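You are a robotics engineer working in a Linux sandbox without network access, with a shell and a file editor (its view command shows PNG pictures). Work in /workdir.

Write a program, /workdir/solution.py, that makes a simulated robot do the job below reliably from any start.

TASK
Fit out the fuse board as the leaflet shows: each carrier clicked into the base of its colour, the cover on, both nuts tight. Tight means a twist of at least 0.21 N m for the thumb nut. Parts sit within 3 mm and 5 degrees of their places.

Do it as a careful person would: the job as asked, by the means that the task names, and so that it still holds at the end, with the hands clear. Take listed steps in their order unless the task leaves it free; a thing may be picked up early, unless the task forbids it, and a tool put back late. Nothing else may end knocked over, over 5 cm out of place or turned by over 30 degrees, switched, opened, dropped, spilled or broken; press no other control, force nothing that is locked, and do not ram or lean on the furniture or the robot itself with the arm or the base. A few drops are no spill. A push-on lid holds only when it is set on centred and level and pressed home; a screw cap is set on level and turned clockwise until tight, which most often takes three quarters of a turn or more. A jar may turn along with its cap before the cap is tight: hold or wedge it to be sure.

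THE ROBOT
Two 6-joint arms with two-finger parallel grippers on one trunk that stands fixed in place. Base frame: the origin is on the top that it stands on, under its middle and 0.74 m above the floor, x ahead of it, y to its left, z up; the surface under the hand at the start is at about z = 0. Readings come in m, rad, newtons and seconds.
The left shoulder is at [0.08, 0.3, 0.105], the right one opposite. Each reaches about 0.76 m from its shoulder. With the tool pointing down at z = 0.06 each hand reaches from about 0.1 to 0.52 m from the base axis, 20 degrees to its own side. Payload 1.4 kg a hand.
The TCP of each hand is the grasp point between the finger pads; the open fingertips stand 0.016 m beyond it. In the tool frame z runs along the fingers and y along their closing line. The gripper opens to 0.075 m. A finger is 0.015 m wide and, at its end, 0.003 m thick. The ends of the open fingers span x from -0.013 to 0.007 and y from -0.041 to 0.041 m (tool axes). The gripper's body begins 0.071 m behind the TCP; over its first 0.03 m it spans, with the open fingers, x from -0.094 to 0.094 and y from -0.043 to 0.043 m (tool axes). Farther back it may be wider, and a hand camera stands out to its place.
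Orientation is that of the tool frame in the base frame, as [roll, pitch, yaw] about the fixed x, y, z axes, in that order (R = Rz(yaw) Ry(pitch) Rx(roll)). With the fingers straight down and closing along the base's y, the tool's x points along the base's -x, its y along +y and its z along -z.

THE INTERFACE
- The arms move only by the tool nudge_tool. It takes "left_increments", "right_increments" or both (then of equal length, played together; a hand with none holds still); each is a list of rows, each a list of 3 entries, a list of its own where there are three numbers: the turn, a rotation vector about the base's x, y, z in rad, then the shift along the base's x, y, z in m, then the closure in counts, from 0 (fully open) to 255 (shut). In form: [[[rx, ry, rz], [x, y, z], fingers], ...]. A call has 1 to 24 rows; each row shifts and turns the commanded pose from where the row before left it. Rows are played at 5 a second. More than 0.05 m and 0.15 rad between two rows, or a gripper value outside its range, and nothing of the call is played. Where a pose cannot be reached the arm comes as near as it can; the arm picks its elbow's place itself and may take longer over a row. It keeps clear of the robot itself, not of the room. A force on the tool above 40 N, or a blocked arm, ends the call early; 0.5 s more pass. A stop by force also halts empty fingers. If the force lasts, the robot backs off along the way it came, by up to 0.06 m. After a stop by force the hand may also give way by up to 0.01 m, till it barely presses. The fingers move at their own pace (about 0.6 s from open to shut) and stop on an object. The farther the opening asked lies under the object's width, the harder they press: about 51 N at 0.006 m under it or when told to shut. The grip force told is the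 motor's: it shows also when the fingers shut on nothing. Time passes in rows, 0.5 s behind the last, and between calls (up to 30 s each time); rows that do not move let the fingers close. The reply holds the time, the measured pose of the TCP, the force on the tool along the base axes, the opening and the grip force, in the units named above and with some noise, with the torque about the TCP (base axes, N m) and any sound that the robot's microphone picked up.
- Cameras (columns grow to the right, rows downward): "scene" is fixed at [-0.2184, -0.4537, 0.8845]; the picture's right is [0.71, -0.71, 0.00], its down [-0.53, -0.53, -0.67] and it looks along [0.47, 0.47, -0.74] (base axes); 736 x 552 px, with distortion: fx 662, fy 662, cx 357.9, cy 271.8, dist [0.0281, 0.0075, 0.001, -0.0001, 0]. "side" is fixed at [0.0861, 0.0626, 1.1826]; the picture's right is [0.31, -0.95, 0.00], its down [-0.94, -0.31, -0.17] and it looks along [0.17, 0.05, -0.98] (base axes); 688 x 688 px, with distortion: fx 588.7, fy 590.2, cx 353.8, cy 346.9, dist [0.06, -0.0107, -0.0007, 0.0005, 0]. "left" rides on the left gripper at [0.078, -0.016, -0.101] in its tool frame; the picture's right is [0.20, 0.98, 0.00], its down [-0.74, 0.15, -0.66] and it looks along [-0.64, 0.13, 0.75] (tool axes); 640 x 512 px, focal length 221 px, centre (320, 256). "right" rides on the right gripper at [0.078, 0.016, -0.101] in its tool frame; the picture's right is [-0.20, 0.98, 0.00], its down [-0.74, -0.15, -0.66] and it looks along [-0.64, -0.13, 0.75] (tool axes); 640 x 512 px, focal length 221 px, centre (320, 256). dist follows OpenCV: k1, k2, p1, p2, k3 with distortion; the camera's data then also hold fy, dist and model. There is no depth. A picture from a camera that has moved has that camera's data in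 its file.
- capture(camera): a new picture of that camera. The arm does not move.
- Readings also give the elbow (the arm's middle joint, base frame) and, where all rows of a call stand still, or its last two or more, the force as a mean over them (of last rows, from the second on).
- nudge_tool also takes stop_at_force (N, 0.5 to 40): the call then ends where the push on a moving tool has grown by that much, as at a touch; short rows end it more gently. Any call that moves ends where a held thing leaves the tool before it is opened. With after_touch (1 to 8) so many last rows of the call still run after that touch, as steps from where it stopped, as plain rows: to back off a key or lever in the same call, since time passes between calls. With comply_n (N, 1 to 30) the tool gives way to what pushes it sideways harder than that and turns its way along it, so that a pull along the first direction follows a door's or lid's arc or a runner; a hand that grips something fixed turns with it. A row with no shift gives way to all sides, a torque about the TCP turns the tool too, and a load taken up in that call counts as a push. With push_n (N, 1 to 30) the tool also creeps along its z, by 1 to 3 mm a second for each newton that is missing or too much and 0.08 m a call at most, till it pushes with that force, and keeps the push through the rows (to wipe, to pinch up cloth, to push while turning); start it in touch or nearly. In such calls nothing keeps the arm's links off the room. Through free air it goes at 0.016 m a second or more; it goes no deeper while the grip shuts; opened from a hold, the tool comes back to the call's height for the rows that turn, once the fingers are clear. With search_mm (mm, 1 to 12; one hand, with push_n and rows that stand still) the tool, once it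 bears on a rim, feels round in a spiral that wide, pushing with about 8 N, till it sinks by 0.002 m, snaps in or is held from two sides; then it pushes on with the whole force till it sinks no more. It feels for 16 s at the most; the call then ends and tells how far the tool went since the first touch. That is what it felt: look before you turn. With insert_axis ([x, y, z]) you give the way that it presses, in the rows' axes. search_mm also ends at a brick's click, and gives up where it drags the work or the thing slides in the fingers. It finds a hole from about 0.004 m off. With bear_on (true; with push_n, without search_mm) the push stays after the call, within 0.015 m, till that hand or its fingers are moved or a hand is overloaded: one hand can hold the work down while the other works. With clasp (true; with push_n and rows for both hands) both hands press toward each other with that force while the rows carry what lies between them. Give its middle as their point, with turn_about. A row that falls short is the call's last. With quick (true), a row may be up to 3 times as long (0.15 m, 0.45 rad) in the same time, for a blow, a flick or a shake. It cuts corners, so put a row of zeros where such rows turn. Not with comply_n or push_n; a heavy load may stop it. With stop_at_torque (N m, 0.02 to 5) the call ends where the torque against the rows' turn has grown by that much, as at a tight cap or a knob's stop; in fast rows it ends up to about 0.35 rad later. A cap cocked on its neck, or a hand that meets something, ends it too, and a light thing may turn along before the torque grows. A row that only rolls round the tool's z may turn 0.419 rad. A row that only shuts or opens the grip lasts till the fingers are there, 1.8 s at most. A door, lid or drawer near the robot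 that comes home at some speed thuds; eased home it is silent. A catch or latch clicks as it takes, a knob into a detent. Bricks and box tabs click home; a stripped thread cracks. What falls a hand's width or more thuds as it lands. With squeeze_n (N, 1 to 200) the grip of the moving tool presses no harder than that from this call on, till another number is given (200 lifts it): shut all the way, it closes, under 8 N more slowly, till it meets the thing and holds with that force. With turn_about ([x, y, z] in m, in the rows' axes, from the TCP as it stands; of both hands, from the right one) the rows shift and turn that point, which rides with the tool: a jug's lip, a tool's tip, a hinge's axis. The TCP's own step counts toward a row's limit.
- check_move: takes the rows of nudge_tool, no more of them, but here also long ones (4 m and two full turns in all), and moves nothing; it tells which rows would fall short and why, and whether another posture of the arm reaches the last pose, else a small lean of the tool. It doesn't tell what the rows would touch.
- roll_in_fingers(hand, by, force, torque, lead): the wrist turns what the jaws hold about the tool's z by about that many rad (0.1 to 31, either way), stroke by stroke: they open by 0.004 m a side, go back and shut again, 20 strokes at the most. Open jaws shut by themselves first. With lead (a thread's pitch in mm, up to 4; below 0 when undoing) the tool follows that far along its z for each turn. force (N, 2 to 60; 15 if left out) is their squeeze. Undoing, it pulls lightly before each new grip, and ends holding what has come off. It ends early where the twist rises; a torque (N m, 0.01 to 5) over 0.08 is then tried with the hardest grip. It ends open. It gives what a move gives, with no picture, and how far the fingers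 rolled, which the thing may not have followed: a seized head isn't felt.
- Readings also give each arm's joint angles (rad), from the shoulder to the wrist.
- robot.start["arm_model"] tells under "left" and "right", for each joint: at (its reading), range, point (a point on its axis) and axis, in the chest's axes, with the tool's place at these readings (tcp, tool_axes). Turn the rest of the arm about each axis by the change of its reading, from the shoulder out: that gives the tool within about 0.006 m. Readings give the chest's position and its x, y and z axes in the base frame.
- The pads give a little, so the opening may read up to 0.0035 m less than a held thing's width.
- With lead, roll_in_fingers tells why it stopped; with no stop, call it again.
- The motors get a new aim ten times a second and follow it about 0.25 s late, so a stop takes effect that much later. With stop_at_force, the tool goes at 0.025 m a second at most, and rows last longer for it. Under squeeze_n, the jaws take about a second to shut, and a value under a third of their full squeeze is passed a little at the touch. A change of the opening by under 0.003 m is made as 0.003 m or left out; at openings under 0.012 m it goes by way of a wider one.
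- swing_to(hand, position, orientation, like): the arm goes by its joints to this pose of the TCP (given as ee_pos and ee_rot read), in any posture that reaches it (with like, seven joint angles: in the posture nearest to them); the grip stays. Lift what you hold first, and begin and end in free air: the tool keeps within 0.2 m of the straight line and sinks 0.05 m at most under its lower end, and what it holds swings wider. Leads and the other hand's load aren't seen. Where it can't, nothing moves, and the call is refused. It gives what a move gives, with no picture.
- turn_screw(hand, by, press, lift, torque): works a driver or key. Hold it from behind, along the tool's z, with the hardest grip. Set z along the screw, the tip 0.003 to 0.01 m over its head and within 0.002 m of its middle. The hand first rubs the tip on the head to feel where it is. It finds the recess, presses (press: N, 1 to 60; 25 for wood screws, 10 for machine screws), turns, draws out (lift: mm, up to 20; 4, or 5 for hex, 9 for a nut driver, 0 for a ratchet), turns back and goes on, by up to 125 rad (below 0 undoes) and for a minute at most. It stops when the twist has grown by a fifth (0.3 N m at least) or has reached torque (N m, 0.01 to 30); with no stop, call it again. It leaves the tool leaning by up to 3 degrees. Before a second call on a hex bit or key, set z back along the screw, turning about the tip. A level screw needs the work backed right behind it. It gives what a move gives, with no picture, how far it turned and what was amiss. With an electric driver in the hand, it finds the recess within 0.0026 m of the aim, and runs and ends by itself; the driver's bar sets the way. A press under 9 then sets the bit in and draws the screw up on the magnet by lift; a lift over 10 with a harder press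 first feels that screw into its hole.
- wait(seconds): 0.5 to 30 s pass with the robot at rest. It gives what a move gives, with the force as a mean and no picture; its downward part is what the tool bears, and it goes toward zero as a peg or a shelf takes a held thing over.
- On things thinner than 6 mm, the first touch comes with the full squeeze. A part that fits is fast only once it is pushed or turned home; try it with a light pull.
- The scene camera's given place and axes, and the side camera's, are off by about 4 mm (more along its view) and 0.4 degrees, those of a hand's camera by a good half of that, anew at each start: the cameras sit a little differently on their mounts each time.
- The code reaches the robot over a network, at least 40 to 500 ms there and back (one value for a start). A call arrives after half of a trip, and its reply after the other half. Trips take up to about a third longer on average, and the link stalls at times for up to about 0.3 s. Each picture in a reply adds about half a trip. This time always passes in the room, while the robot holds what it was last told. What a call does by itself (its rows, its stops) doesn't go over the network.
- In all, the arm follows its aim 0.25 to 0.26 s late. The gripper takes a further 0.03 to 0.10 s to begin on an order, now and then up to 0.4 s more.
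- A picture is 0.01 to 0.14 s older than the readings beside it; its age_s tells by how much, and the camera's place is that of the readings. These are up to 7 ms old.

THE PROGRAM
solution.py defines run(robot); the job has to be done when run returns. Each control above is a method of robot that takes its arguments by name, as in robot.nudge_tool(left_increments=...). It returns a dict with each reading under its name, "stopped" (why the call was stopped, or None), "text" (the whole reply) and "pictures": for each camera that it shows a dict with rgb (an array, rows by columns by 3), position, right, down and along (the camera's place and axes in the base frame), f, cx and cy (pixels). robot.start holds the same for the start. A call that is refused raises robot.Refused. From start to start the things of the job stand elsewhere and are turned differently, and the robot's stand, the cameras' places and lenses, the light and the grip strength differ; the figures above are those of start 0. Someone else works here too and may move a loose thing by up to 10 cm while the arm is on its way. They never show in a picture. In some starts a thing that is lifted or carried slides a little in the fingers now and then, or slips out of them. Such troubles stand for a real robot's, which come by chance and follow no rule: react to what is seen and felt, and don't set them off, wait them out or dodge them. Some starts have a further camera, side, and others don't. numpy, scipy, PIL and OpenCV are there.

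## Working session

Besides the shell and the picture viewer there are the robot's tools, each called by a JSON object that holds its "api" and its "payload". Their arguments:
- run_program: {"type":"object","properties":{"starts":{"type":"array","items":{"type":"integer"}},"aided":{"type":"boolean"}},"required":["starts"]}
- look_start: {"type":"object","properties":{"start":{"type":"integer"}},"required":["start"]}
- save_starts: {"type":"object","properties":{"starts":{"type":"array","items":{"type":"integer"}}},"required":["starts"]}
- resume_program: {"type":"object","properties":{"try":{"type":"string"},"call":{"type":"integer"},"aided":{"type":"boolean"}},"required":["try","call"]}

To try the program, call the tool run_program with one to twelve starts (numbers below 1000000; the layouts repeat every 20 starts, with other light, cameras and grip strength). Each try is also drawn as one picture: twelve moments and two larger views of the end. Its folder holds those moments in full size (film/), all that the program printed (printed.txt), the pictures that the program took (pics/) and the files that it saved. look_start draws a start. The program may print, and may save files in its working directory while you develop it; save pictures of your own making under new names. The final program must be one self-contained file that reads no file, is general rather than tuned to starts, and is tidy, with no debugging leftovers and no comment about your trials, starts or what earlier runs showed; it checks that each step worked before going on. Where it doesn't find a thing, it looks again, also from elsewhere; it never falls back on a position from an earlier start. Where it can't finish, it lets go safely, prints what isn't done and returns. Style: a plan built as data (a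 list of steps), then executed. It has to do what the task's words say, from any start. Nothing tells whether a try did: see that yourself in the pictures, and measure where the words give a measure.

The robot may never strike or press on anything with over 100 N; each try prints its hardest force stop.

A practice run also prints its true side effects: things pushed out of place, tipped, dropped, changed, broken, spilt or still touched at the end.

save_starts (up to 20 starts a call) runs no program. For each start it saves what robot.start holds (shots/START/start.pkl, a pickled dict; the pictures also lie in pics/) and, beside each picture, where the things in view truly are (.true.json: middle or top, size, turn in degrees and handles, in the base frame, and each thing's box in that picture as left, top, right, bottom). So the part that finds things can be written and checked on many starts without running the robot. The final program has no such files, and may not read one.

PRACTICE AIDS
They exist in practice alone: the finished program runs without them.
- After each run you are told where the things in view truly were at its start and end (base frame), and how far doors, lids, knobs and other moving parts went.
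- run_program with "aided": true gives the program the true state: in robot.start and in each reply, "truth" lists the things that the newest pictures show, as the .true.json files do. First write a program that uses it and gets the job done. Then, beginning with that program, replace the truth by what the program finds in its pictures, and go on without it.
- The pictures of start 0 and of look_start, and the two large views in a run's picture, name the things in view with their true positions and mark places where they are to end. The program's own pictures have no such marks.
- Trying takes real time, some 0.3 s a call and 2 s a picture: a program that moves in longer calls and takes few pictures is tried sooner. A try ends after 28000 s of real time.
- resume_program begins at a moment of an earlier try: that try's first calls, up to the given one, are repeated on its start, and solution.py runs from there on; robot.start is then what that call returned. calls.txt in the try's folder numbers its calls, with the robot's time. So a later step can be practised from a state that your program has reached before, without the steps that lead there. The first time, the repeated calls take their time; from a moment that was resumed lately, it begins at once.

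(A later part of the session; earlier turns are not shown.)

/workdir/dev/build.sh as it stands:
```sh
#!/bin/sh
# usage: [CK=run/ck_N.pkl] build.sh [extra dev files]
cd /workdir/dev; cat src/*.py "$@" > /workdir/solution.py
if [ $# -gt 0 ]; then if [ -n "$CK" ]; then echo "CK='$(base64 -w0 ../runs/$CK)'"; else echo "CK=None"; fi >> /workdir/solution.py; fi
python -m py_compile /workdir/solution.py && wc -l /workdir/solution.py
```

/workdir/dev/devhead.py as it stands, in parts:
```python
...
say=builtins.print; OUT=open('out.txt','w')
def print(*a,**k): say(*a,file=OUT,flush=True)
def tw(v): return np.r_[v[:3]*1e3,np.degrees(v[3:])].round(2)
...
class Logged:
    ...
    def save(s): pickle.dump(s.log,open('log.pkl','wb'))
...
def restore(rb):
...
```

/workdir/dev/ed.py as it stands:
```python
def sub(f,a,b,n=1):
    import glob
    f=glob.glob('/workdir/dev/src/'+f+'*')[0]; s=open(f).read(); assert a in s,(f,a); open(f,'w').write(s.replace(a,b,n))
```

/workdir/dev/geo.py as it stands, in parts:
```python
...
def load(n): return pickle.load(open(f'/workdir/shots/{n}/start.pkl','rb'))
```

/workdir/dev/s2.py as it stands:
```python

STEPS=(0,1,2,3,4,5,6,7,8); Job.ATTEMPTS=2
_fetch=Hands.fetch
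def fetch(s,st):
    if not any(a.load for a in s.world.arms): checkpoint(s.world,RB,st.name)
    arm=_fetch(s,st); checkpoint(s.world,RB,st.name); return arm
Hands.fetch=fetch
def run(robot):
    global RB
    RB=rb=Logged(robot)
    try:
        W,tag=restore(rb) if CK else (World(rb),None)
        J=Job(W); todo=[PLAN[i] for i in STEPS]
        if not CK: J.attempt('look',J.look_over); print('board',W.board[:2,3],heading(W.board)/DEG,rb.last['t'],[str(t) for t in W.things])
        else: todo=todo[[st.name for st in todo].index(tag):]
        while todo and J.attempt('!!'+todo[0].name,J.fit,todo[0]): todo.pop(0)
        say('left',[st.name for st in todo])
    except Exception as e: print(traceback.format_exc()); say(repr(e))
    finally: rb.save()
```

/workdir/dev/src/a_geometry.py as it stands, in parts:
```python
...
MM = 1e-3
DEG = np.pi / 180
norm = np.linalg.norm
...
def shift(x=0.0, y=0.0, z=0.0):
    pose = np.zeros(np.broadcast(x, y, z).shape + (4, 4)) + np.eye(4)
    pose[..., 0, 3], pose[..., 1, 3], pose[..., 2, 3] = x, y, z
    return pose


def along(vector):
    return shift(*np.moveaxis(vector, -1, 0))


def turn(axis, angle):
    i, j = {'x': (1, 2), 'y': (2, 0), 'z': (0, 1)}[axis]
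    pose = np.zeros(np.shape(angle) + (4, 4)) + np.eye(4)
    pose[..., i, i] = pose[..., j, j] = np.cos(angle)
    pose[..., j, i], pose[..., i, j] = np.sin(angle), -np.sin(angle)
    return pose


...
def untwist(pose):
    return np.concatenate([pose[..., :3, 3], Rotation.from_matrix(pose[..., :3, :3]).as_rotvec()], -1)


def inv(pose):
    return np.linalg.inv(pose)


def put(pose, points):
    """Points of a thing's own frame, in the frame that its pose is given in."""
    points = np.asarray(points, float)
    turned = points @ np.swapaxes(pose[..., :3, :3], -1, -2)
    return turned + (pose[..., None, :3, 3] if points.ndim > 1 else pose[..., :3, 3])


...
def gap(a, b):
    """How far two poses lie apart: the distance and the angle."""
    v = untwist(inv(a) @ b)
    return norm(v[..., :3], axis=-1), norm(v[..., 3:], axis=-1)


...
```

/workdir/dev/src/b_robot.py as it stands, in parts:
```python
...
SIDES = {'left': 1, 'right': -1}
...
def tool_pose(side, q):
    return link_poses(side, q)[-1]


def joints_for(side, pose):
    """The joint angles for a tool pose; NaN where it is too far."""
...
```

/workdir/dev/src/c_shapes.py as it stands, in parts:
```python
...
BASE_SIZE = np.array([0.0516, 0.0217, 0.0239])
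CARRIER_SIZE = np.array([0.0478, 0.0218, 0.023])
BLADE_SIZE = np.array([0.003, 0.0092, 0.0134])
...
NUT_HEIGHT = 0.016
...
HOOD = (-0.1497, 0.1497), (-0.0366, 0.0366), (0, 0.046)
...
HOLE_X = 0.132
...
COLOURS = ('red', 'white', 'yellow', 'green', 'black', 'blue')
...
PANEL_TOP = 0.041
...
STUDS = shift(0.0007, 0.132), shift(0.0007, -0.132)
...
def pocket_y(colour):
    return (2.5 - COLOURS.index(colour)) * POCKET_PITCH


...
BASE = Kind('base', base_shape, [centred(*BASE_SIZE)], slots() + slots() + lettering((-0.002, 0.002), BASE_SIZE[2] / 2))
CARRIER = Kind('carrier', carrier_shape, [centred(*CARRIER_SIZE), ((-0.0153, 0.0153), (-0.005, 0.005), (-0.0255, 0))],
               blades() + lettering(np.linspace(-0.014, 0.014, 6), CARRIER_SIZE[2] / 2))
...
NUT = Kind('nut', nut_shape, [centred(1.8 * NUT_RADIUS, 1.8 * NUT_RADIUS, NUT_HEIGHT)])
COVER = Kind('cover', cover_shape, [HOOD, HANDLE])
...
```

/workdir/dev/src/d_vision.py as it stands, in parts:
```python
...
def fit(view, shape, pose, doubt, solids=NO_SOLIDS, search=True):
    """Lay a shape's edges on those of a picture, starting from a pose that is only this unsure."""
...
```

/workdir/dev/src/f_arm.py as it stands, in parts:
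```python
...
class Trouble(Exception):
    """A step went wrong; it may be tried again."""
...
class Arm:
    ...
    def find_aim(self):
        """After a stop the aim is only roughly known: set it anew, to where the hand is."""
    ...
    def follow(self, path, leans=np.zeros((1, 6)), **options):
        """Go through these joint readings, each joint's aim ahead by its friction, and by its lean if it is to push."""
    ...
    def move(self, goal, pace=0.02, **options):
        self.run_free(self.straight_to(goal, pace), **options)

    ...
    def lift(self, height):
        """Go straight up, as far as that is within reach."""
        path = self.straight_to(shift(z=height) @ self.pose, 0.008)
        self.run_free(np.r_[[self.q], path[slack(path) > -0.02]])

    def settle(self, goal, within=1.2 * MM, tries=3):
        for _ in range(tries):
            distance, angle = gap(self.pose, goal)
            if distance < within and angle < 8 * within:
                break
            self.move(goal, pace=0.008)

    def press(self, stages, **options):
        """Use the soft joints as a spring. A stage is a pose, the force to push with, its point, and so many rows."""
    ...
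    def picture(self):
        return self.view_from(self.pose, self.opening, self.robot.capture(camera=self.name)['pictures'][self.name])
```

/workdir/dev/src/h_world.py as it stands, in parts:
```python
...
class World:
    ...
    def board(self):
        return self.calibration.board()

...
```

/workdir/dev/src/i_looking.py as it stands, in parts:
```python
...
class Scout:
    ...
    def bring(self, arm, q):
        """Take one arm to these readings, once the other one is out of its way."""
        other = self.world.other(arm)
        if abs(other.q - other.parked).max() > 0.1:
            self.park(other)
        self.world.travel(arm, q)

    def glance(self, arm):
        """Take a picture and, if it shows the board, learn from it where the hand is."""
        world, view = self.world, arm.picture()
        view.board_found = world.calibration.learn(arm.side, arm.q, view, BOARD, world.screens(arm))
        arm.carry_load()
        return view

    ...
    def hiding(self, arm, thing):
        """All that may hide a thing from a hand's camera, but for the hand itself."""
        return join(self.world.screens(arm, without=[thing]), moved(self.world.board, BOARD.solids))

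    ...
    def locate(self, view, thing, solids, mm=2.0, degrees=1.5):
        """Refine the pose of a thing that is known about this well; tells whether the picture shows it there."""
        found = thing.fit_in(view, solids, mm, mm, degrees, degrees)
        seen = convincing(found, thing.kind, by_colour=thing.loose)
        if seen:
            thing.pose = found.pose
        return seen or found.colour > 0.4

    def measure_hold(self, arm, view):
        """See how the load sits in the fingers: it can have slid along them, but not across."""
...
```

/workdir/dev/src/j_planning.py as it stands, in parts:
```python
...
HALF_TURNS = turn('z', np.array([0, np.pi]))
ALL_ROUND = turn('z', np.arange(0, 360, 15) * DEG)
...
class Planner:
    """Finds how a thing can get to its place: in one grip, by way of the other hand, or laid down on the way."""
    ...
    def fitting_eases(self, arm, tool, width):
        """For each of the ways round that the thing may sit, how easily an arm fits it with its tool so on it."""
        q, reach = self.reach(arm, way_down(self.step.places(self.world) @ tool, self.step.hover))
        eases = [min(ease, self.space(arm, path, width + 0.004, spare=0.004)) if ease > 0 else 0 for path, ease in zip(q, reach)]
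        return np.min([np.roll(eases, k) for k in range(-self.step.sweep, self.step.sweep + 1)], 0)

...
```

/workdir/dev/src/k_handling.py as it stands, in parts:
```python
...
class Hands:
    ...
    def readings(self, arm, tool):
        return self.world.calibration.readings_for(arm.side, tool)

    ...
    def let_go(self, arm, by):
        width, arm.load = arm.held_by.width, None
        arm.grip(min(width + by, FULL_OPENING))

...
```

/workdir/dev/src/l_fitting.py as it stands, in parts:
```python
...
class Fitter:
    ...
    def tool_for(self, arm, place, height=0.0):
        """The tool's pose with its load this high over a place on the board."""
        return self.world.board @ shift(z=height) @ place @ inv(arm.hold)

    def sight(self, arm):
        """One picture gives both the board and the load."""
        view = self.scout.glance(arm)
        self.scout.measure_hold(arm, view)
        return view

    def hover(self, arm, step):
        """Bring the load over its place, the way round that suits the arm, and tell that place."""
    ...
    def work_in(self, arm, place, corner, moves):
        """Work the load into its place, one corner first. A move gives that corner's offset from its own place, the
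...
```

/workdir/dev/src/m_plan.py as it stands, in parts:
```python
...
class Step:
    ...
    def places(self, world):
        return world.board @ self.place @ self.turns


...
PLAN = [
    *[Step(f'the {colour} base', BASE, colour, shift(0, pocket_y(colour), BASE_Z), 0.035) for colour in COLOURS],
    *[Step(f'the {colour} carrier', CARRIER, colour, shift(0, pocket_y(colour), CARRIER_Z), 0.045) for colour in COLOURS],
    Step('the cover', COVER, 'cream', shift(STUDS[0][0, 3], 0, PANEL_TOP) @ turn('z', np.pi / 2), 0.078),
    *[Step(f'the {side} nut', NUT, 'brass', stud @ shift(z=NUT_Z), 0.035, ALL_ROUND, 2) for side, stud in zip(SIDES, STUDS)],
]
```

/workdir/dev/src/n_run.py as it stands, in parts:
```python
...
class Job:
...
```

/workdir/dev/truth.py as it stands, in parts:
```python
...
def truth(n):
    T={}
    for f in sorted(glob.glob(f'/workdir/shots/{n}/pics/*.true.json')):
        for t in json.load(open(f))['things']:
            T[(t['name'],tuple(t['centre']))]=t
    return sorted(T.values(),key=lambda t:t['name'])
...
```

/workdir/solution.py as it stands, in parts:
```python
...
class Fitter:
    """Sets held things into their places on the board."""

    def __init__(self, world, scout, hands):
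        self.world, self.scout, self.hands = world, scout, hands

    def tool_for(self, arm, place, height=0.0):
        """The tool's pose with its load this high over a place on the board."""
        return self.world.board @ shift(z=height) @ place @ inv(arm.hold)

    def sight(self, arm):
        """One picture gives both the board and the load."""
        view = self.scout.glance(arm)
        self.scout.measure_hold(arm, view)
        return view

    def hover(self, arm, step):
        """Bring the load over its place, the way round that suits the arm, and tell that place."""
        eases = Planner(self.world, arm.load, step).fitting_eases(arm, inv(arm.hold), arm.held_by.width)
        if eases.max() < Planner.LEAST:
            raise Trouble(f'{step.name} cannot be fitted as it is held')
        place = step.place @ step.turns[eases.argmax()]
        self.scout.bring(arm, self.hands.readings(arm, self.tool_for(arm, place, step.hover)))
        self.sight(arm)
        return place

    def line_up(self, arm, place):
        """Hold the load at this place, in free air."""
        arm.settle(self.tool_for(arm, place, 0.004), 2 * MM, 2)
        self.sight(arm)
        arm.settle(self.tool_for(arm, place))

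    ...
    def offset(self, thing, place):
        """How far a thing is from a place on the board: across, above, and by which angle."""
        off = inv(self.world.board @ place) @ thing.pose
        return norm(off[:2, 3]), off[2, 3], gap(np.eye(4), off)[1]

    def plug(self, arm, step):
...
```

View /workdir/dev/o.png

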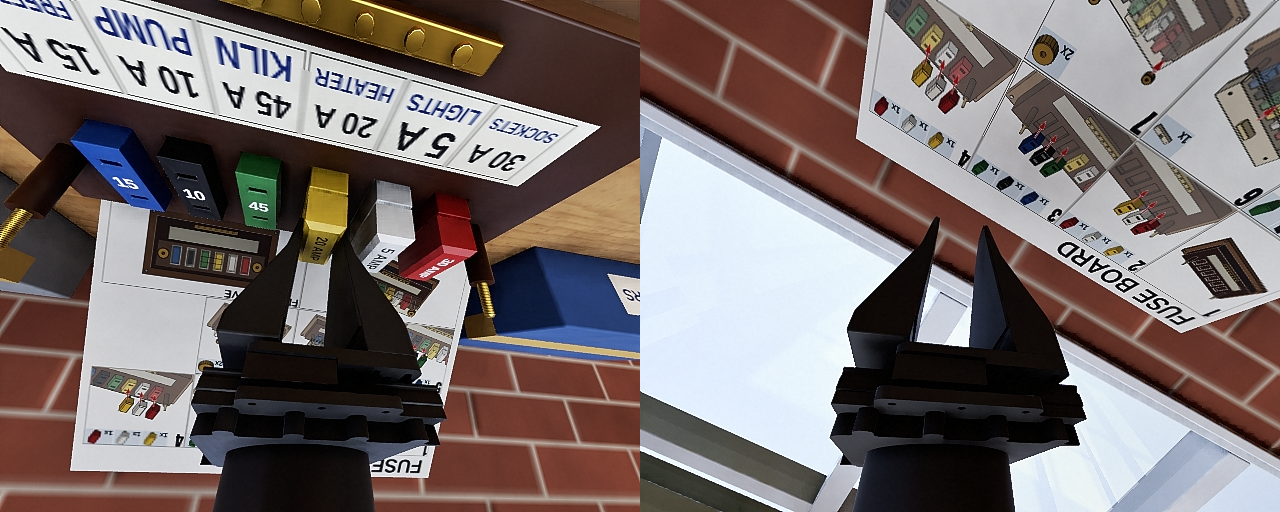

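```bash
cd /workdir/dev && python - <<'E'
import pickle,numpy as np
log=pickle.load(open('../runs/019_start0/log.pkl','rb'))
for i in (72,126,129): print(i,[l for l in log[i][2]['text'].split('\n') if not l.startswith(('right','chest'))],np.round([np.r_[r[0],r[1]] for r in log[i][1]['left_increments']][:1],3),len(log[i][1]['left_increments']))
print(log[127][2]['text'][:300], log[127][2].keys())
E
```

```text
72 ['t: 547.4', 'left_ee_pos: [0.4722, 0.1131, 0.0686]', 'left_ee_rot: [-3.133, 0.257, -3.129]', 'left_contact_force: [0.4, -1.1, 29.3]', 'left_ft_torque: [0.08, 0.15, 0.08]', 'left_width: 0.0209', 'left_gripper_force: 51.5', 'left_joint angles: [0.422, 0.665, 0.0, 1.148, 1.093, 1.67, 0.422]', 'left_elbow: [0.2268, 0.2249, 0.3129]', "left joints allow a turn about the tool's z of: [2.443, -1.571]"] [[ 0.004  0.026 -0.005 -0.005  0.002 -0.006]] 3
126 ['t: 620.7', 'left_ee_pos: [0.4706, 0.076, 0.0682]', 'left_ee_rot: [-3.128, 0.344, -3.133]', 'left_contact_force: [0.0, -1.6, 32.6]', 'left_ft_torque: [0.13, -0.03, 0.09]', 'left_width: 0.0209', 'left_gripper_force: 51.2', 'left_joint angles: [0.511, 0.648, 0.0, 1.185, 1.0, 1.726, 0.492]', 'left_elbow: [0.216, 0.2118, 0.316]', "left joints allow a turn about the tool's z of: [2.618, -1.571]"] [[ 0.015  0.021  0.    -0.003  0.002 -0.007]] 3
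129 ['t: 624.1', 'left_ee_pos: [0.5363, 0.0405, 0.147]', 'left_ee_rot: [-2.913, 0.651, -3.028]', 'left_contact_force: [-4.5, 2.4, -4.1]', 'left_ft_torque: [-0.02, -0.02, 0.01]', 'left_width: 0.0209', 'left_gripper_force: 50.4', 'left_joint angles: [0.511, 0.627, 0.0, 1.019, 0.829, 1.733, 0.49]', 'left_elbow: [0.212, 0.2149, 0.319]', "left joints allow a turn about the tool's z of: [2.618, -1.571]"] [[-0.035 -0.074 -0.     0.015 -0.007  0.018]] 4
taken dict_keys(['stopped', 'text', 'taken', 'truth', 'pictures'])
```

```bash
cd /workdir/dev && python - <<'E'
from ed import sub
sub('l_',"            if arm.load.kind is CARRIER: arm.press(stages[-1:]); self.sight(arm)\n        if arm.load.kind is BASE: arm.press(stages)\n        self.sight(arm)\n","        arm.press(stages)\n")
sub('h_','''        raised = joints_for(arm.side, shift(z=np.array([[0.03], [0.06]])) @ tool_pose(arm.side, ends)).reshape(-1, 6)
''','''        rises = shift(z=np.array([[0.025], [0.05], [0.08], [0.12]]))
        raised = joints_for(arm.side, rises @ tool_pose(arm.side, np.linspace(*ends, 4))).reshape(-1, 6)
''')
sub('h_','''        cost, checked = norm(stops[:, None] - stops, axis=2) + 0.5, set()
''','''        places = np.c_[stops, 8 * tool_pose(arm.side, stops)[:, :3, 3]]
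        cost, checked = norm(places[:, None] - places, axis=2) + 0.5, set()
''')
E
cat > s4.py <<'E'
def run(robot):
    global RB
    RB=rb=Logged(robot)
    try:
        W,tag=restore(rb); J=Job(W); F=J.fitter; st=[s for s in PLAN if s.name==tag][0]; arm=[a for a in W.arms if a.load][0]
        place=F.hover(arm,st); inward=-np.sign(place[1,3]); corner=np.array([-1e-6,inward*BLADE_SIZE[1]/2,-CARRIER_SIZE[2]/2-BLADE_SIZE[2]])
        A=[((0,0,-17),(0,0),(0,0,0),0),((0,0,-10),(0,0),(0,0,2),3),((0,0,-6),(0,0),(0,0,6),3)]
        B=[((0,-2.5,-17),(0,8),(0,0,0),0),((0,-2.5,-10),(0,8),(0,0,2),3),((0,0,-9),(0,8),(0,2.5,3),3),((0,0,-7),(0,0),(0,1.5,5),3),((0,0,-6),(0,0),(0,0,6),1)]
        T=lambda:[t for t in (rb.truth['things'] if isinstance(rb.truth,dict) else rb.truth) if norm(np.array(t['centre'][:2])-(.483,.0695))<.012]
        _lu=F.line_up
        def lu(a,p): _lu(a,p); print('   lined',tw(untwist(inv(W.board@p)@a.load.pose)))
        F.line_up=lu
        for nm,M in (('A',A),('B',B)):
          for dx,dy in ((1.5,0),(-1.5,0),(2.5,0),(-2.5,0),(0,1.5),(0,-1.5),(0,2.5),(0,-2.5),(1.2,2),(-1.2,-2)):
            F.work_in(arm,shift(dx*MM,dy*MM)@place,corner,M); z=(inv(W.board)@arm.load.pose)[:3,3]-place[:3,3]; arm.picture()
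            print('TRY',nm,dx,dy,(z*1e3).round(1),[(t['name'][5:],t['centre'],t['tilt']) for t in T()])
            arm.press([(arm.pose,(0,0,0),np.zeros(3),2)]); arm.move(F.tool_for(arm,place,.022),.006)
    except Exception as e: print(traceback.format_exc()); say(repr(e))
    finally: rb.save()
E
CK=019_start0/ck_419.pkl ./build.sh devhead.py spy.py s4.py
```

```text
2136 /workdir/solution.py
```

{"api": "resume_program", "payload": {"try": "019_start0", "call": 419, "aided": true}}

```text
start 0: the program ran to its end; ended at 770 s after 167 calls; force stops 0; side effects: fb fuse20 is still touched; picture: runs/020_start0/film.png
truly, at the start (base frame, m): fuse base middle [0.328, 0.2, 0.012], turned -174.0 degrees; fuse base middle [0.317, 0.031, 0.012], turned 106.0 degrees; fuse base middle [0.258, 0.14, 0.012], turned 115.0 degrees; fuse base middle [0.465, 0.286, 0.012], turned 13.0 degrees; fuse base middle [0.227, 0.194, 0.012], turned 94.0 degrees; fuse base middle [0.263, 0.279, 0.012], turned 80.0 degrees; fuse cover middle [0.346, 0.507, 0.032], turned 164.0 degrees; fuse carrier middle [0.189, -0.115, 0.011], turned 2.0 degrees; fuse carrier middle [0.313, -0.052, 0.011], turned -38.0 degrees; fuse carrier middle [0.225, -0.043, 0.011], turned 3.0 degrees; fuse carrier middle [0.184, 0.104, 0.011], turned 55.0 degrees; fuse carrier middle [0.354, -0.403, 0.011], turned 87.0 degrees; fuse carrier middle [0.139, -0.042, 0.011], turned -41.0 degrees; thumb nut middle [0.191, -0.318, 0.008], turned 20.0 degrees; thumb nut middle [0.121, -0.183, 0.008], turned 101.0 degrees; carrier holder middle [0.375, -0.235, 0.01], turned -90.0 degrees
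truly, at the end (base frame, m): fuse base middle [0.483, 0.147, 0.044], turned -90.0 degrees; fuse base middle [0.483, 0.109, 0.044], turned 90.0 degrees; fuse base middle [0.483, 0.07, 0.059], turned 90.0 degrees; fuse base middle [0.483, 0.03, 0.044], turned 90.0 degrees; fuse base middle [0.483, -0.008, 0.044], turned 90.0 degrees; fuse base middle [0.483, -0.047, 0.044], turned 90.0 degrees; fuse cover middle [0.346, 0.507, 0.032], turned 164.0 degrees; fuse carrier middle [0.483, 0.148, 0.062], turned -90.0 degrees; fuse carrier middle [0.483, 0.109, 0.062], turned -90.0 degrees; fuse carrier middle [0.483, 0.071, 0.082], turned -90.0 degrees; fuse carrier middle [0.184, 0.104, 0.011], turned 55.0 degrees; fuse carrier middle [0.354, -0.403, 0.011], turned 87.0 degrees; fuse carrier middle [0.139, -0.042, 0.011], turned -41.0 degrees; thumb nut middle [0.191, -0.318, 0.008], turned 20.0 degrees; thumb nut middle [0.121, -0.183, 0.008], turned 101.0 degrees; leaflet middle [0.668, 0.072, 0.133], turned -91.0 degrees
```

```bash
cd /workdir/dev && grep -v "  meas" ../runs/020*/out.txt | cut -c1-150 | paste - - | sed 's/  */ /g' | head -70
```

```text
 lined [ 0.68 -0.5 -2.79 -0.39 -0.47 0.05]	TRY A 1.5 0 [-0.5 0.6 6.8] [('base', [0.483, 0.07, 0.044], 0), ('carrier', [0.483, 0.07, 0.067], 0)]
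 lined [-0.53 0.2 1.17 0.05 0.13 0.05]	TRY A -1.5 0 [-1.9 -0.6 6.4] [('base', [0.483, 0.07, 0.044], 0), ('carrier', [0.482, 0.07, 0.067], 0)]
 lined [-1.3 0.43 -0.12 0.18 0.18 -0.06]	TRY A 2.5 0 [ 2.3 -0.7 14.3] [('base', [0.487, 0.07, 0.052], 5), ('carrier', [0.486, 0.07, 0.075], 1)]
 lined [-1.14 -0.89 -2.32 -0.24 -0.09 0.19]	TRY A -2.5 0 [-1.6 0.3 6.7] [('base', [0.483, 0.07, 0.044], 0), ('carrier', [0.482, 0.07, 0.067], 1)]
 lined [-0.04 -1.11 0.04 0.12 -0.2 0.12]	TRY A 0 1.5 [-0.9 0.7 14.2] [('base', [0.483, 0.072, 0.053], 8), ('carrier', [0.483, 0.07, 0.076], 1)]
 lined [-0.2 0.2 0.92 0.1 -0.17 0.37]	TRY A 0 -1.5 [-1.1 -0.4 14.5] [('base', [0.483, 0.07, 0.053], 9), ('carrier', [0.483, 0.069, 0.076], 1)]
 lined [ 0.5 -0.22 -0.32 -0.1 -0.32 -0.08]	TRY A 0 2.5 [-1.2 3.2 14.8] [('base', [0.483, 0.074, 0.053], 8), ('carrier', [0.483, 0.073, 0.076], 1)]
 lined [ 0.21 0.01 -0.61 -0.04 -0.1 -0.01]	TRY A 0 -2.5 [-1.8 -1.4 5.8] [('base', [0.483, 0.069, 0.044], 0), ('carrier', [0.482, 0.069, 0.067], 0)]
 lined [ 0.5 -0.18 -0.62 -0.09 -0.13 -0.05]	TRY A 1.2 2 [-0.2 2.3 13.7] [('base', [0.484, 0.073, 0.053], 3), ('carrier', [0.484, 0.072, 0.075], 0)]
 lined [-0.38 0.19 -0.6 0.13 -0.19 -0.06]	TRY A -1.2 -2 [-1.8 -1.8 5.6] [('base', [0.483, 0.069, 0.044], 0), ('carrier', [0.482, 0.069, 0.066], 1)]
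 lined [-0.51 0.72 -0.31 -0.1 0.21 -0.14]	TRY B 1.5 0 [ 1.5 -0.7 13.5] [('base', [0.486, 0.069, 0.052], 5), ('carrier', [0.485, 0.069, 0.075], 1)]
 lined [ 0.33 1.53 -0.06 0.3 -0.07 -0.07]	TRY B -1.5 0 [-1.1 -0.4 6.2] [('base', [0.483, 0.069, 0.044], 0), ('carrier', [0.483, 0.069, 0.067], 1)]
 lined [-0.46 -0.17 0.18 0.04 0.02 0.12]	TRY B 2.5 0 [ 2.1 -1.2 13.6] [('base', [0.487, 0.069, 0.052], 5), ('carrier', [0.486, 0.069, 0.075], 2)]
 lined [-1.04 0.84 -0.47 0. 0.16 0.04]	TRY B -2.5 0 [-1.6 -0.3 6. ] [('base', [0.483, 0.069, 0.044], 0), ('carrier', [0.482, 0.069, 0.067], 1)]
 lined [ 0.03 1.19 -0.94 0.04 0.05 -0.1 ]	TRY B 0 1.5 [-0.4 -0.2 6. ] [('base', [0.483, 0.069, 0.044], 0), ('carrier', [0.483, 0.069, 0.067], 1)]
 lined [ 0.74 -1.01 -0.72 -0.26 -0.13 -0.04]	TRY B 0 -1.5 [-0.8 -1.1 5.8] [('base', [0.483, 0.069, 0.044], 0), ('carrier', [0.483, 0.069, 0.067], 1)]
 lined [-0.49 0.23 -0.7 -0.13 0.21 -0.09]	TRY B 0 2.5 [-0.4 -0.2 6.2] [('base', [0.483, 0.069, 0.044], 0), ('carrier', [0.483, 0.069, 0.067], 0)]
 lined [-0.05 0.16 -0.71 -0.37 -0.32 0.16]	TRY B 0 -2.5 [-0.2 -1.1 6.4] [('base', [0.483, 0.069, 0.044], 0), ('carrier', [0.483, 0.069, 0.067], 1)]
 lined [0.05 0.73 0.35 0.05 0.11 0.2 ]	TRY B 1.2 2 [ 2.1 -0.3 13.2] [('base', [0.487, 0.069, 0.052], 5), ('carrier', [0.486, 0.069, 0.075], 2)]
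 lined [ 0.2 -0.21 -0.82 -0.06 -0.14 0.2 ]	TRY B -1.2 -2 [-1.2 -1.2 6.6] [('base', [0.483, 0.069, 0.044], 0), ('carrier', [0.483, 0.069, 0.067], 1)]
```

```bash
cd /workdir/dev && cat > src/l_fitting.py <<'E'


# ---------------------------------------------------------------------------- fitting things to the board

@dataclass
class Entry:
    """How a thing is worked into its place, one corner first; the corner's y is toward the middle of the board.

    A move gives that corner's offset from its own place (mm), the thing's tilt toward the corner, along x and
    along y (degrees), the push toward the corner (N) and a number of rows. The first move is in free air. The
    thing is in once it is less than `sunk` over its place; else it is tried again, at the next of the shifts (mm).
    """
    corner: tuple
    moves: list
    sunk: float
    shifts: list


class Fitter:
    """Sets held things into their places on the board."""

    def __init__(self, world, scout, hands):
        self.world, self.scout, self.hands = world, scout, hands

    def tool_for(self, arm, place, height=0.0):
        """The tool's pose with its load this high over a place on the board."""
        return self.world.board @ shift(z=height) @ place @ inv(arm.hold)

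    def sight(self, arm):
        """One picture gives both the board and the load."""
        self.scout.measure_hold(arm, self.scout.glance(arm))

    def offset(self, thing, place):
        """How far a thing is from a place on the board: across, above, and by which angle."""
        off = inv(self.world.board @ place) @ thing.pose
        return norm(off[:2, 3]), off[2, 3], gap(np.eye(4), off)[1]

    def hover(self, arm, step):
        """Bring the load over its place, the way round that suits the arm, and tell that place."""
        eases = Planner(self.world, arm.load, step).fitting_eases(arm, inv(arm.hold), arm.held_by.width)
        if eases.max() < Planner.LEAST:
            raise Trouble('it cannot be fitted as it is held')
        place = step.place @ step.turns[eases.argmax()]
        self.scout.bring(arm, self.hands.readings(arm, self.tool_for(arm, place, step.hover)))
        self.sight(arm)
        return place

    def line_up(self, arm, place):
        """Hold the load at this place, in free air."""
        arm.settle(self.tool_for(arm, place, 0.003), 2 * MM, 2)
        self.sight(arm)
        arm.settle(self.tool_for(arm, place))

    def work_in(self, arm, place, entry):
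        corner = np.multiply(entry.corner, (1, -np.sign(place[1, 3]) or 1, 1))
        toward, stages, board = np.copysign(1, corner), [], self.world.board
        for offset, tilts, push, rows in entry.moves:
            point = place[:3, 3] + corner + toward * offset * MM
            tilt = turn('y', toward[0] * tilts[0] * DEG) @ turn('x', -toward[1] * tilts[1] * DEG)
            pose = along(point) @ tilt @ along(-corner - place[:3, 3]) @ place
            if rows:
                at = point if any(tilts) else put(pose, corner * (0, 0, 1))
                stages.append((self.tool_for(arm, pose), board[:3, :3] @ (toward * push), put(board, at), rows))
            else:
                self.line_up(arm, pose)
        if not arm.press(stages):
            raise Trouble('the hand was stopped')

    def enter(self, arm, step):
        """Get the load well into its place, and tell that place."""
        place = self.hover(arm, step)
        for x, y in step.entry.shifts:
            self.work_in(arm, shift(x * MM, y * MM) @ place, step.entry)
            if self.offset(arm.load, place)[1] < step.entry.sunk:
                return place
            arm.relax()
            arm.lift(0.008)
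        raise Trouble('it does not go in')

    def push_down(self, arm, place, force):
        """Push the load home where it is, and ease off again."""
        tool = shift(z=-self.offset(arm.load, place)[1]) @ arm.pose
        point = arm.load.pose[:3, 3]
        arm.press([(tool, (0, 0, -push), point, rows) for push, rows in ((force, 5), (force, 2), (2, 4))])

    def leave(self, arm, place):
        """Let go of the load, rise, and see that it stays in its place."""
        thing = arm.load
        arm.relax()
        self.hands.let_go(arm, 0.005)
        thing.pose = self.world.board @ place
        arm.lift(0.03)
        view = self.scout.glance(arm)
        seen = self.scout.locate(view, thing, self.scout.hiding(arm, thing), 2, 2)
        across, above, angle = self.offset(thing, place)
        if not seen or max(across, above) > 0.004 or angle > 5 * DEG:
            thing.loose = True
            raise Trouble('it does not sit right')
        thing.pose = self.world.board @ place

    def seat(self, arm, step):
        self.leave(arm, self.enter(arm, step))

    def click(self, arm, step):
        place, arm.heard = self.enter(arm, step), ''
        for force in (22, 26, 30):
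            if 'snap' not in arm.heard:
                self.push_down(arm, place, force)
        if 'snap' not in arm.heard:
            raise Trouble('it does not click')
        self.leave(arm, place)
E
cat > src/m_plan.py <<'E'


# ---------------------------------------------------------------------------- the plan

@dataclass(eq=False)
class Step:
    """A thing, its place on the board and how it is fitted; how high it hovers first, and the ways round it may sit."""
    name: str
    kind: Kind
    colour: str
    place: np.ndarray
    entry: Entry
    fit: callable
    hover: float
    turns: np.ndarray = field(default_factory=lambda: HALF_TURNS)
    sweep: int = 0

    def places(self, world):
        return world.board @ self.place @ self.turns


BASE_Z = 0.044
CARRIER_Z = BASE_Z + (BASE_SIZE[2] + CARRIER_SIZE[2]) / 2
NUT_Z = PANEL_TOP + HOOD[2][1] + NUT_HEIGHT / 2

INTO_POCKET = Entry(BASE_SIZE / 2 * (-1, 1, -1), [
    ((-3.5, -3.5, -13), (8, 8), (0, 0, 0), 0),
    ((-3.5, -3.5, -6), (8, 8), (0, 0, 1.5), 3),
    ((0, 0, -7), (8, 8), (4, 4, 2), 4),
    ((0, 0, -4), (8, 0), (3, 3, 4), 4),
    ((0, 0, -1), (0, 0), (3, 1, 5), 4),
    ((0, 0, 0), (0, 0), (0, 0, 10), 3),
    ((0, 0, 0), (0, 0), (0, 0, 3), 2),
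], 0.003, [(0, 0), (2, 0), (-2, 0), (0, 0)])

INTO_SLOTS = Entry((0, BLADE_SIZE[1] / 2, -CARRIER_SIZE[2] / 2 - BLADE_SIZE[2]), [
    ((0, -2.5, -17), (0, 8), (0, 0, 0), 0),
    ((0, -2.5, -10), (0, 8), (0, 0, 2), 3),
    ((0, 0, -9), (0, 8), (0, 2.5, 3), 3),
    ((0, 0, -7), (0, 0), (0, 1.5, 5), 3),
    ((0, 0, -6), (0, 0), (0, 0, 6), 1),
], 0.0105, [(0, 0), (-1.5, 0), (1.5, 0), (0, 0), (-3, 0), (3, 0)])

OVER_STUDS = Entry((0, HOLE_X, -1e-6), [
    ((0, 0, -27), (0, 0), (0, 0, 0), 0),
    ((0, 0, -18), (0, 0), (0, 0, 2), 3),
    ((0, 0, 0), (0, 0), (0, 0, 3), 6),
], 0.004, [(0, 0), (0, 0), (1.5, 0), (-1.5, 0), (0, 1.5), (0, -1.5)])

ONTO_STUD = Entry((0, 0.003, -NUT_HEIGHT / 2), [
    ((0, 0, -23), (0, 0), (0, 0, 0), 0),
    ((0, 0, -15), (0, 0), (0, 0, 3), 3),
], 0.017, [(0, 0)])

PLAN = [
    *[Step(f'the {colour} base', BASE, colour, shift(0, pocket_y(colour), BASE_Z), INTO_POCKET, Fitter.seat, 0.035)
      for colour in COLOURS],
    *[Step(f'the {colour} carrier', CARRIER, colour, shift(0, pocket_y(colour), CARRIER_Z), INTO_SLOTS, Fitter.click, 0.04)
      for colour in COLOURS],
    Step('the cover', COVER, 'cream', shift(STUDS[0][0, 3], 0, PANEL_TOP) @ turn('z', np.pi / 2), OVER_STUDS, Fitter.seat, 0.078),
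    *[Step(f'the {side} nut', NUT, 'brass', stud @ shift(z=NUT_Z), ONTO_STUD, Fitter.seat, 0.035, ALL_ROUND, 2)
      for side, stud in zip(SIDES, STUDS)],
]
E
python - <<'E'
from ed import sub
sub('n_',"self.fitter.plug(self.hands.fetch(step), step)","step.fit(self.fitter, self.hands.fetch(step), step)")
sub('f_','''    def grip(self, opening''','''    def relax(self):
        """Stop pushing, and stay."""
        self.find_aim()
        self.drag *= 0
        self.follow(np.array([self.q]))

    def grip(self, opening''')
E
sed -i 's/^STEPS=.*;/STEPS=range(13);/' s2.py; CK=019_start0/ck_419.pkl ./build.sh devhead.py spy.py s2.py
```

```text
2199 /workdir/solution.py
```

{"api": "resume_program", "payload": {"try": "019_start0", "call": 419, "aided": true}}

```text
start 0: the program ran to its end; ended at 669 s after 38 calls; force stops 0; side effects: fb fuse45 is still touched; picture: runs/021_start0/film.png
truly, at the start (base frame, m): fuse base middle [0.328, 0.2, 0.012], turned -174.0 degrees; fuse base middle [0.317, 0.031, 0.012], turned 106.0 degrees; fuse base middle [0.258, 0.14, 0.012], turned 115.0 degrees; fuse base middle [0.465, 0.286, 0.012], turned 13.0 degrees; fuse base middle [0.227, 0.194, 0.012], turned 94.0 degrees; fuse base middle [0.263, 0.279, 0.012], turned 80.0 degrees; fuse cover middle [0.346, 0.507, 0.032], turned 164.0 degrees; fuse carrier middle [0.189, -0.115, 0.011], turned 2.0 degrees; fuse carrier middle [0.313, -0.052, 0.011], turned -38.0 degrees; fuse carrier middle [0.225, -0.043, 0.011], turned 3.0 degrees; fuse carrier middle [0.184, 0.104, 0.011], turned 55.0 degrees; fuse carrier middle [0.354, -0.403, 0.011], turned 87.0 degrees; fuse carrier middle [0.139, -0.042, 0.011], turned -41.0 degrees; thumb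 nut middle [0.191, -0.318, 0.008], turned 20.0 degrees; thumb nut middle [0.121, -0.183, 0.008], turned 101.0 degrees; carrier holder middle [0.375, -0.235, 0.01], turned -90.0 degrees
truly, at the end (base frame, m): fuse base middle [0.483, 0.147, 0.044], turned -90.0 degrees; fuse base middle [0.483, 0.109, 0.044], turned 90.0 degrees; fuse base middle [0.483, 0.069, 0.044], turned 90.0 degrees; fuse base middle [0.483, 0.03, 0.044], turned 90.0 degrees; fuse base middle [0.483, -0.008, 0.044], turned 90.0 degrees; fuse base middle [0.483, -0.047, 0.044], turned 90.0 degrees; fuse cover middle [0.346, 0.507, 0.032], turned 164.0 degrees; fuse carrier middle [0.483, 0.148, 0.062], turned -90.0 degrees; fuse carrier middle [0.483, 0.109, 0.062], turned -90.0 degrees; fuse carrier middle [0.483, 0.069, 0.062], turned -91.0 degrees; fuse carrier middle [0.212, -0.129, 0.119], turned 66.0 degrees; fuse carrier middle [0.354, -0.403, 0.011], turned 87.0 degrees; fuse carrier middle [0.139, -0.042, 0.011], turned -41.0 degrees; thumb nut middle [0.191, -0.318, 0.008], turned 20.0 degrees; thumb nut middle [0.121, -0.183, 0.008], turned 101.0 degrees; carrier holder middle [0.375, -0.235, 0.01], turned -90.0 degrees
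left ['the green carrier', 'the black carrier', 'the blue carrier', 'the cover']
```

```bash
cd /workdir/dev && sed 's/hold .* w\([0-9]\)/w\1/' ../runs/021*/out.txt | cut -c1-130 | head -100
```

```text
== the yellow carrier t=596 call 419
  meas 423#1 bf1 91/91/91 w20.9 rel [  0.3  20.9 108.1] rrier [0.484, 0.071, 0.101] y-90.0 t0
  meas 425#2 bf1 89/89/89 w20.9 rel [ 0.  18.8 88.8] rrier [0.483, 0.07, 0.082] y-90.0 t8
  offs 0.3 6.0 0.2
  offs 0.3 6.0 0.2
   [428 616s] heard: snap
  loca 432#3 bf1 s0.89 c1.00 n102 [0.4887 0.0759 0.0694] rrier [0.483, 0.069, 0.062] y-91.0 t0
  offs 0.6 1.9 0.9
== the green carrier t=619 call 432
  pick green carrier [0.196 0.118 0.005] le12:0.57 HandOver
  loca 436#4 bf1 s0.62 c0.92 n110 [0.1936 0.1144 0.0113] rrier [0.184, 0.104, 0.011] y55.0 t90
  loca 439#5 bf1 s0.74 c0.94 n139 [0.194  0.1149 0.0126] rrier [0.184, 0.104, 0.011] y55.0 t90
  meas 445#6 bf0 56/61/79 w47.1 rel [-296.4   61.9   42.7] rrier [0.183, 0.105, 0.041] y107.0 t90
  meas 448#7 bf1 81/81/82 w47.1 rel [-276.7 -174.4  121.1] rrier [0.213, -0.127, 0.117] y65.0 t77
!!the green carrier: there is no free way
line 2086, in attempt <line 2098, in fit <line 2185, in fetch <line 1776, in fetch <line 1873, in hand_over <line 1323, in travel 
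  meas 454#8 bf1 82/82/82 w47.1 rel [-277.4 -176.7  123.1] rrier [0.212, -0.129, 0.119] y66.0 t77
!!the green carrier: there is no free way
line 2086, in attempt <line 2098, in fit <line 2185, in fetch <line 1767, in fetch <line 1791, in go_on <line 1873, in hand_over <
```

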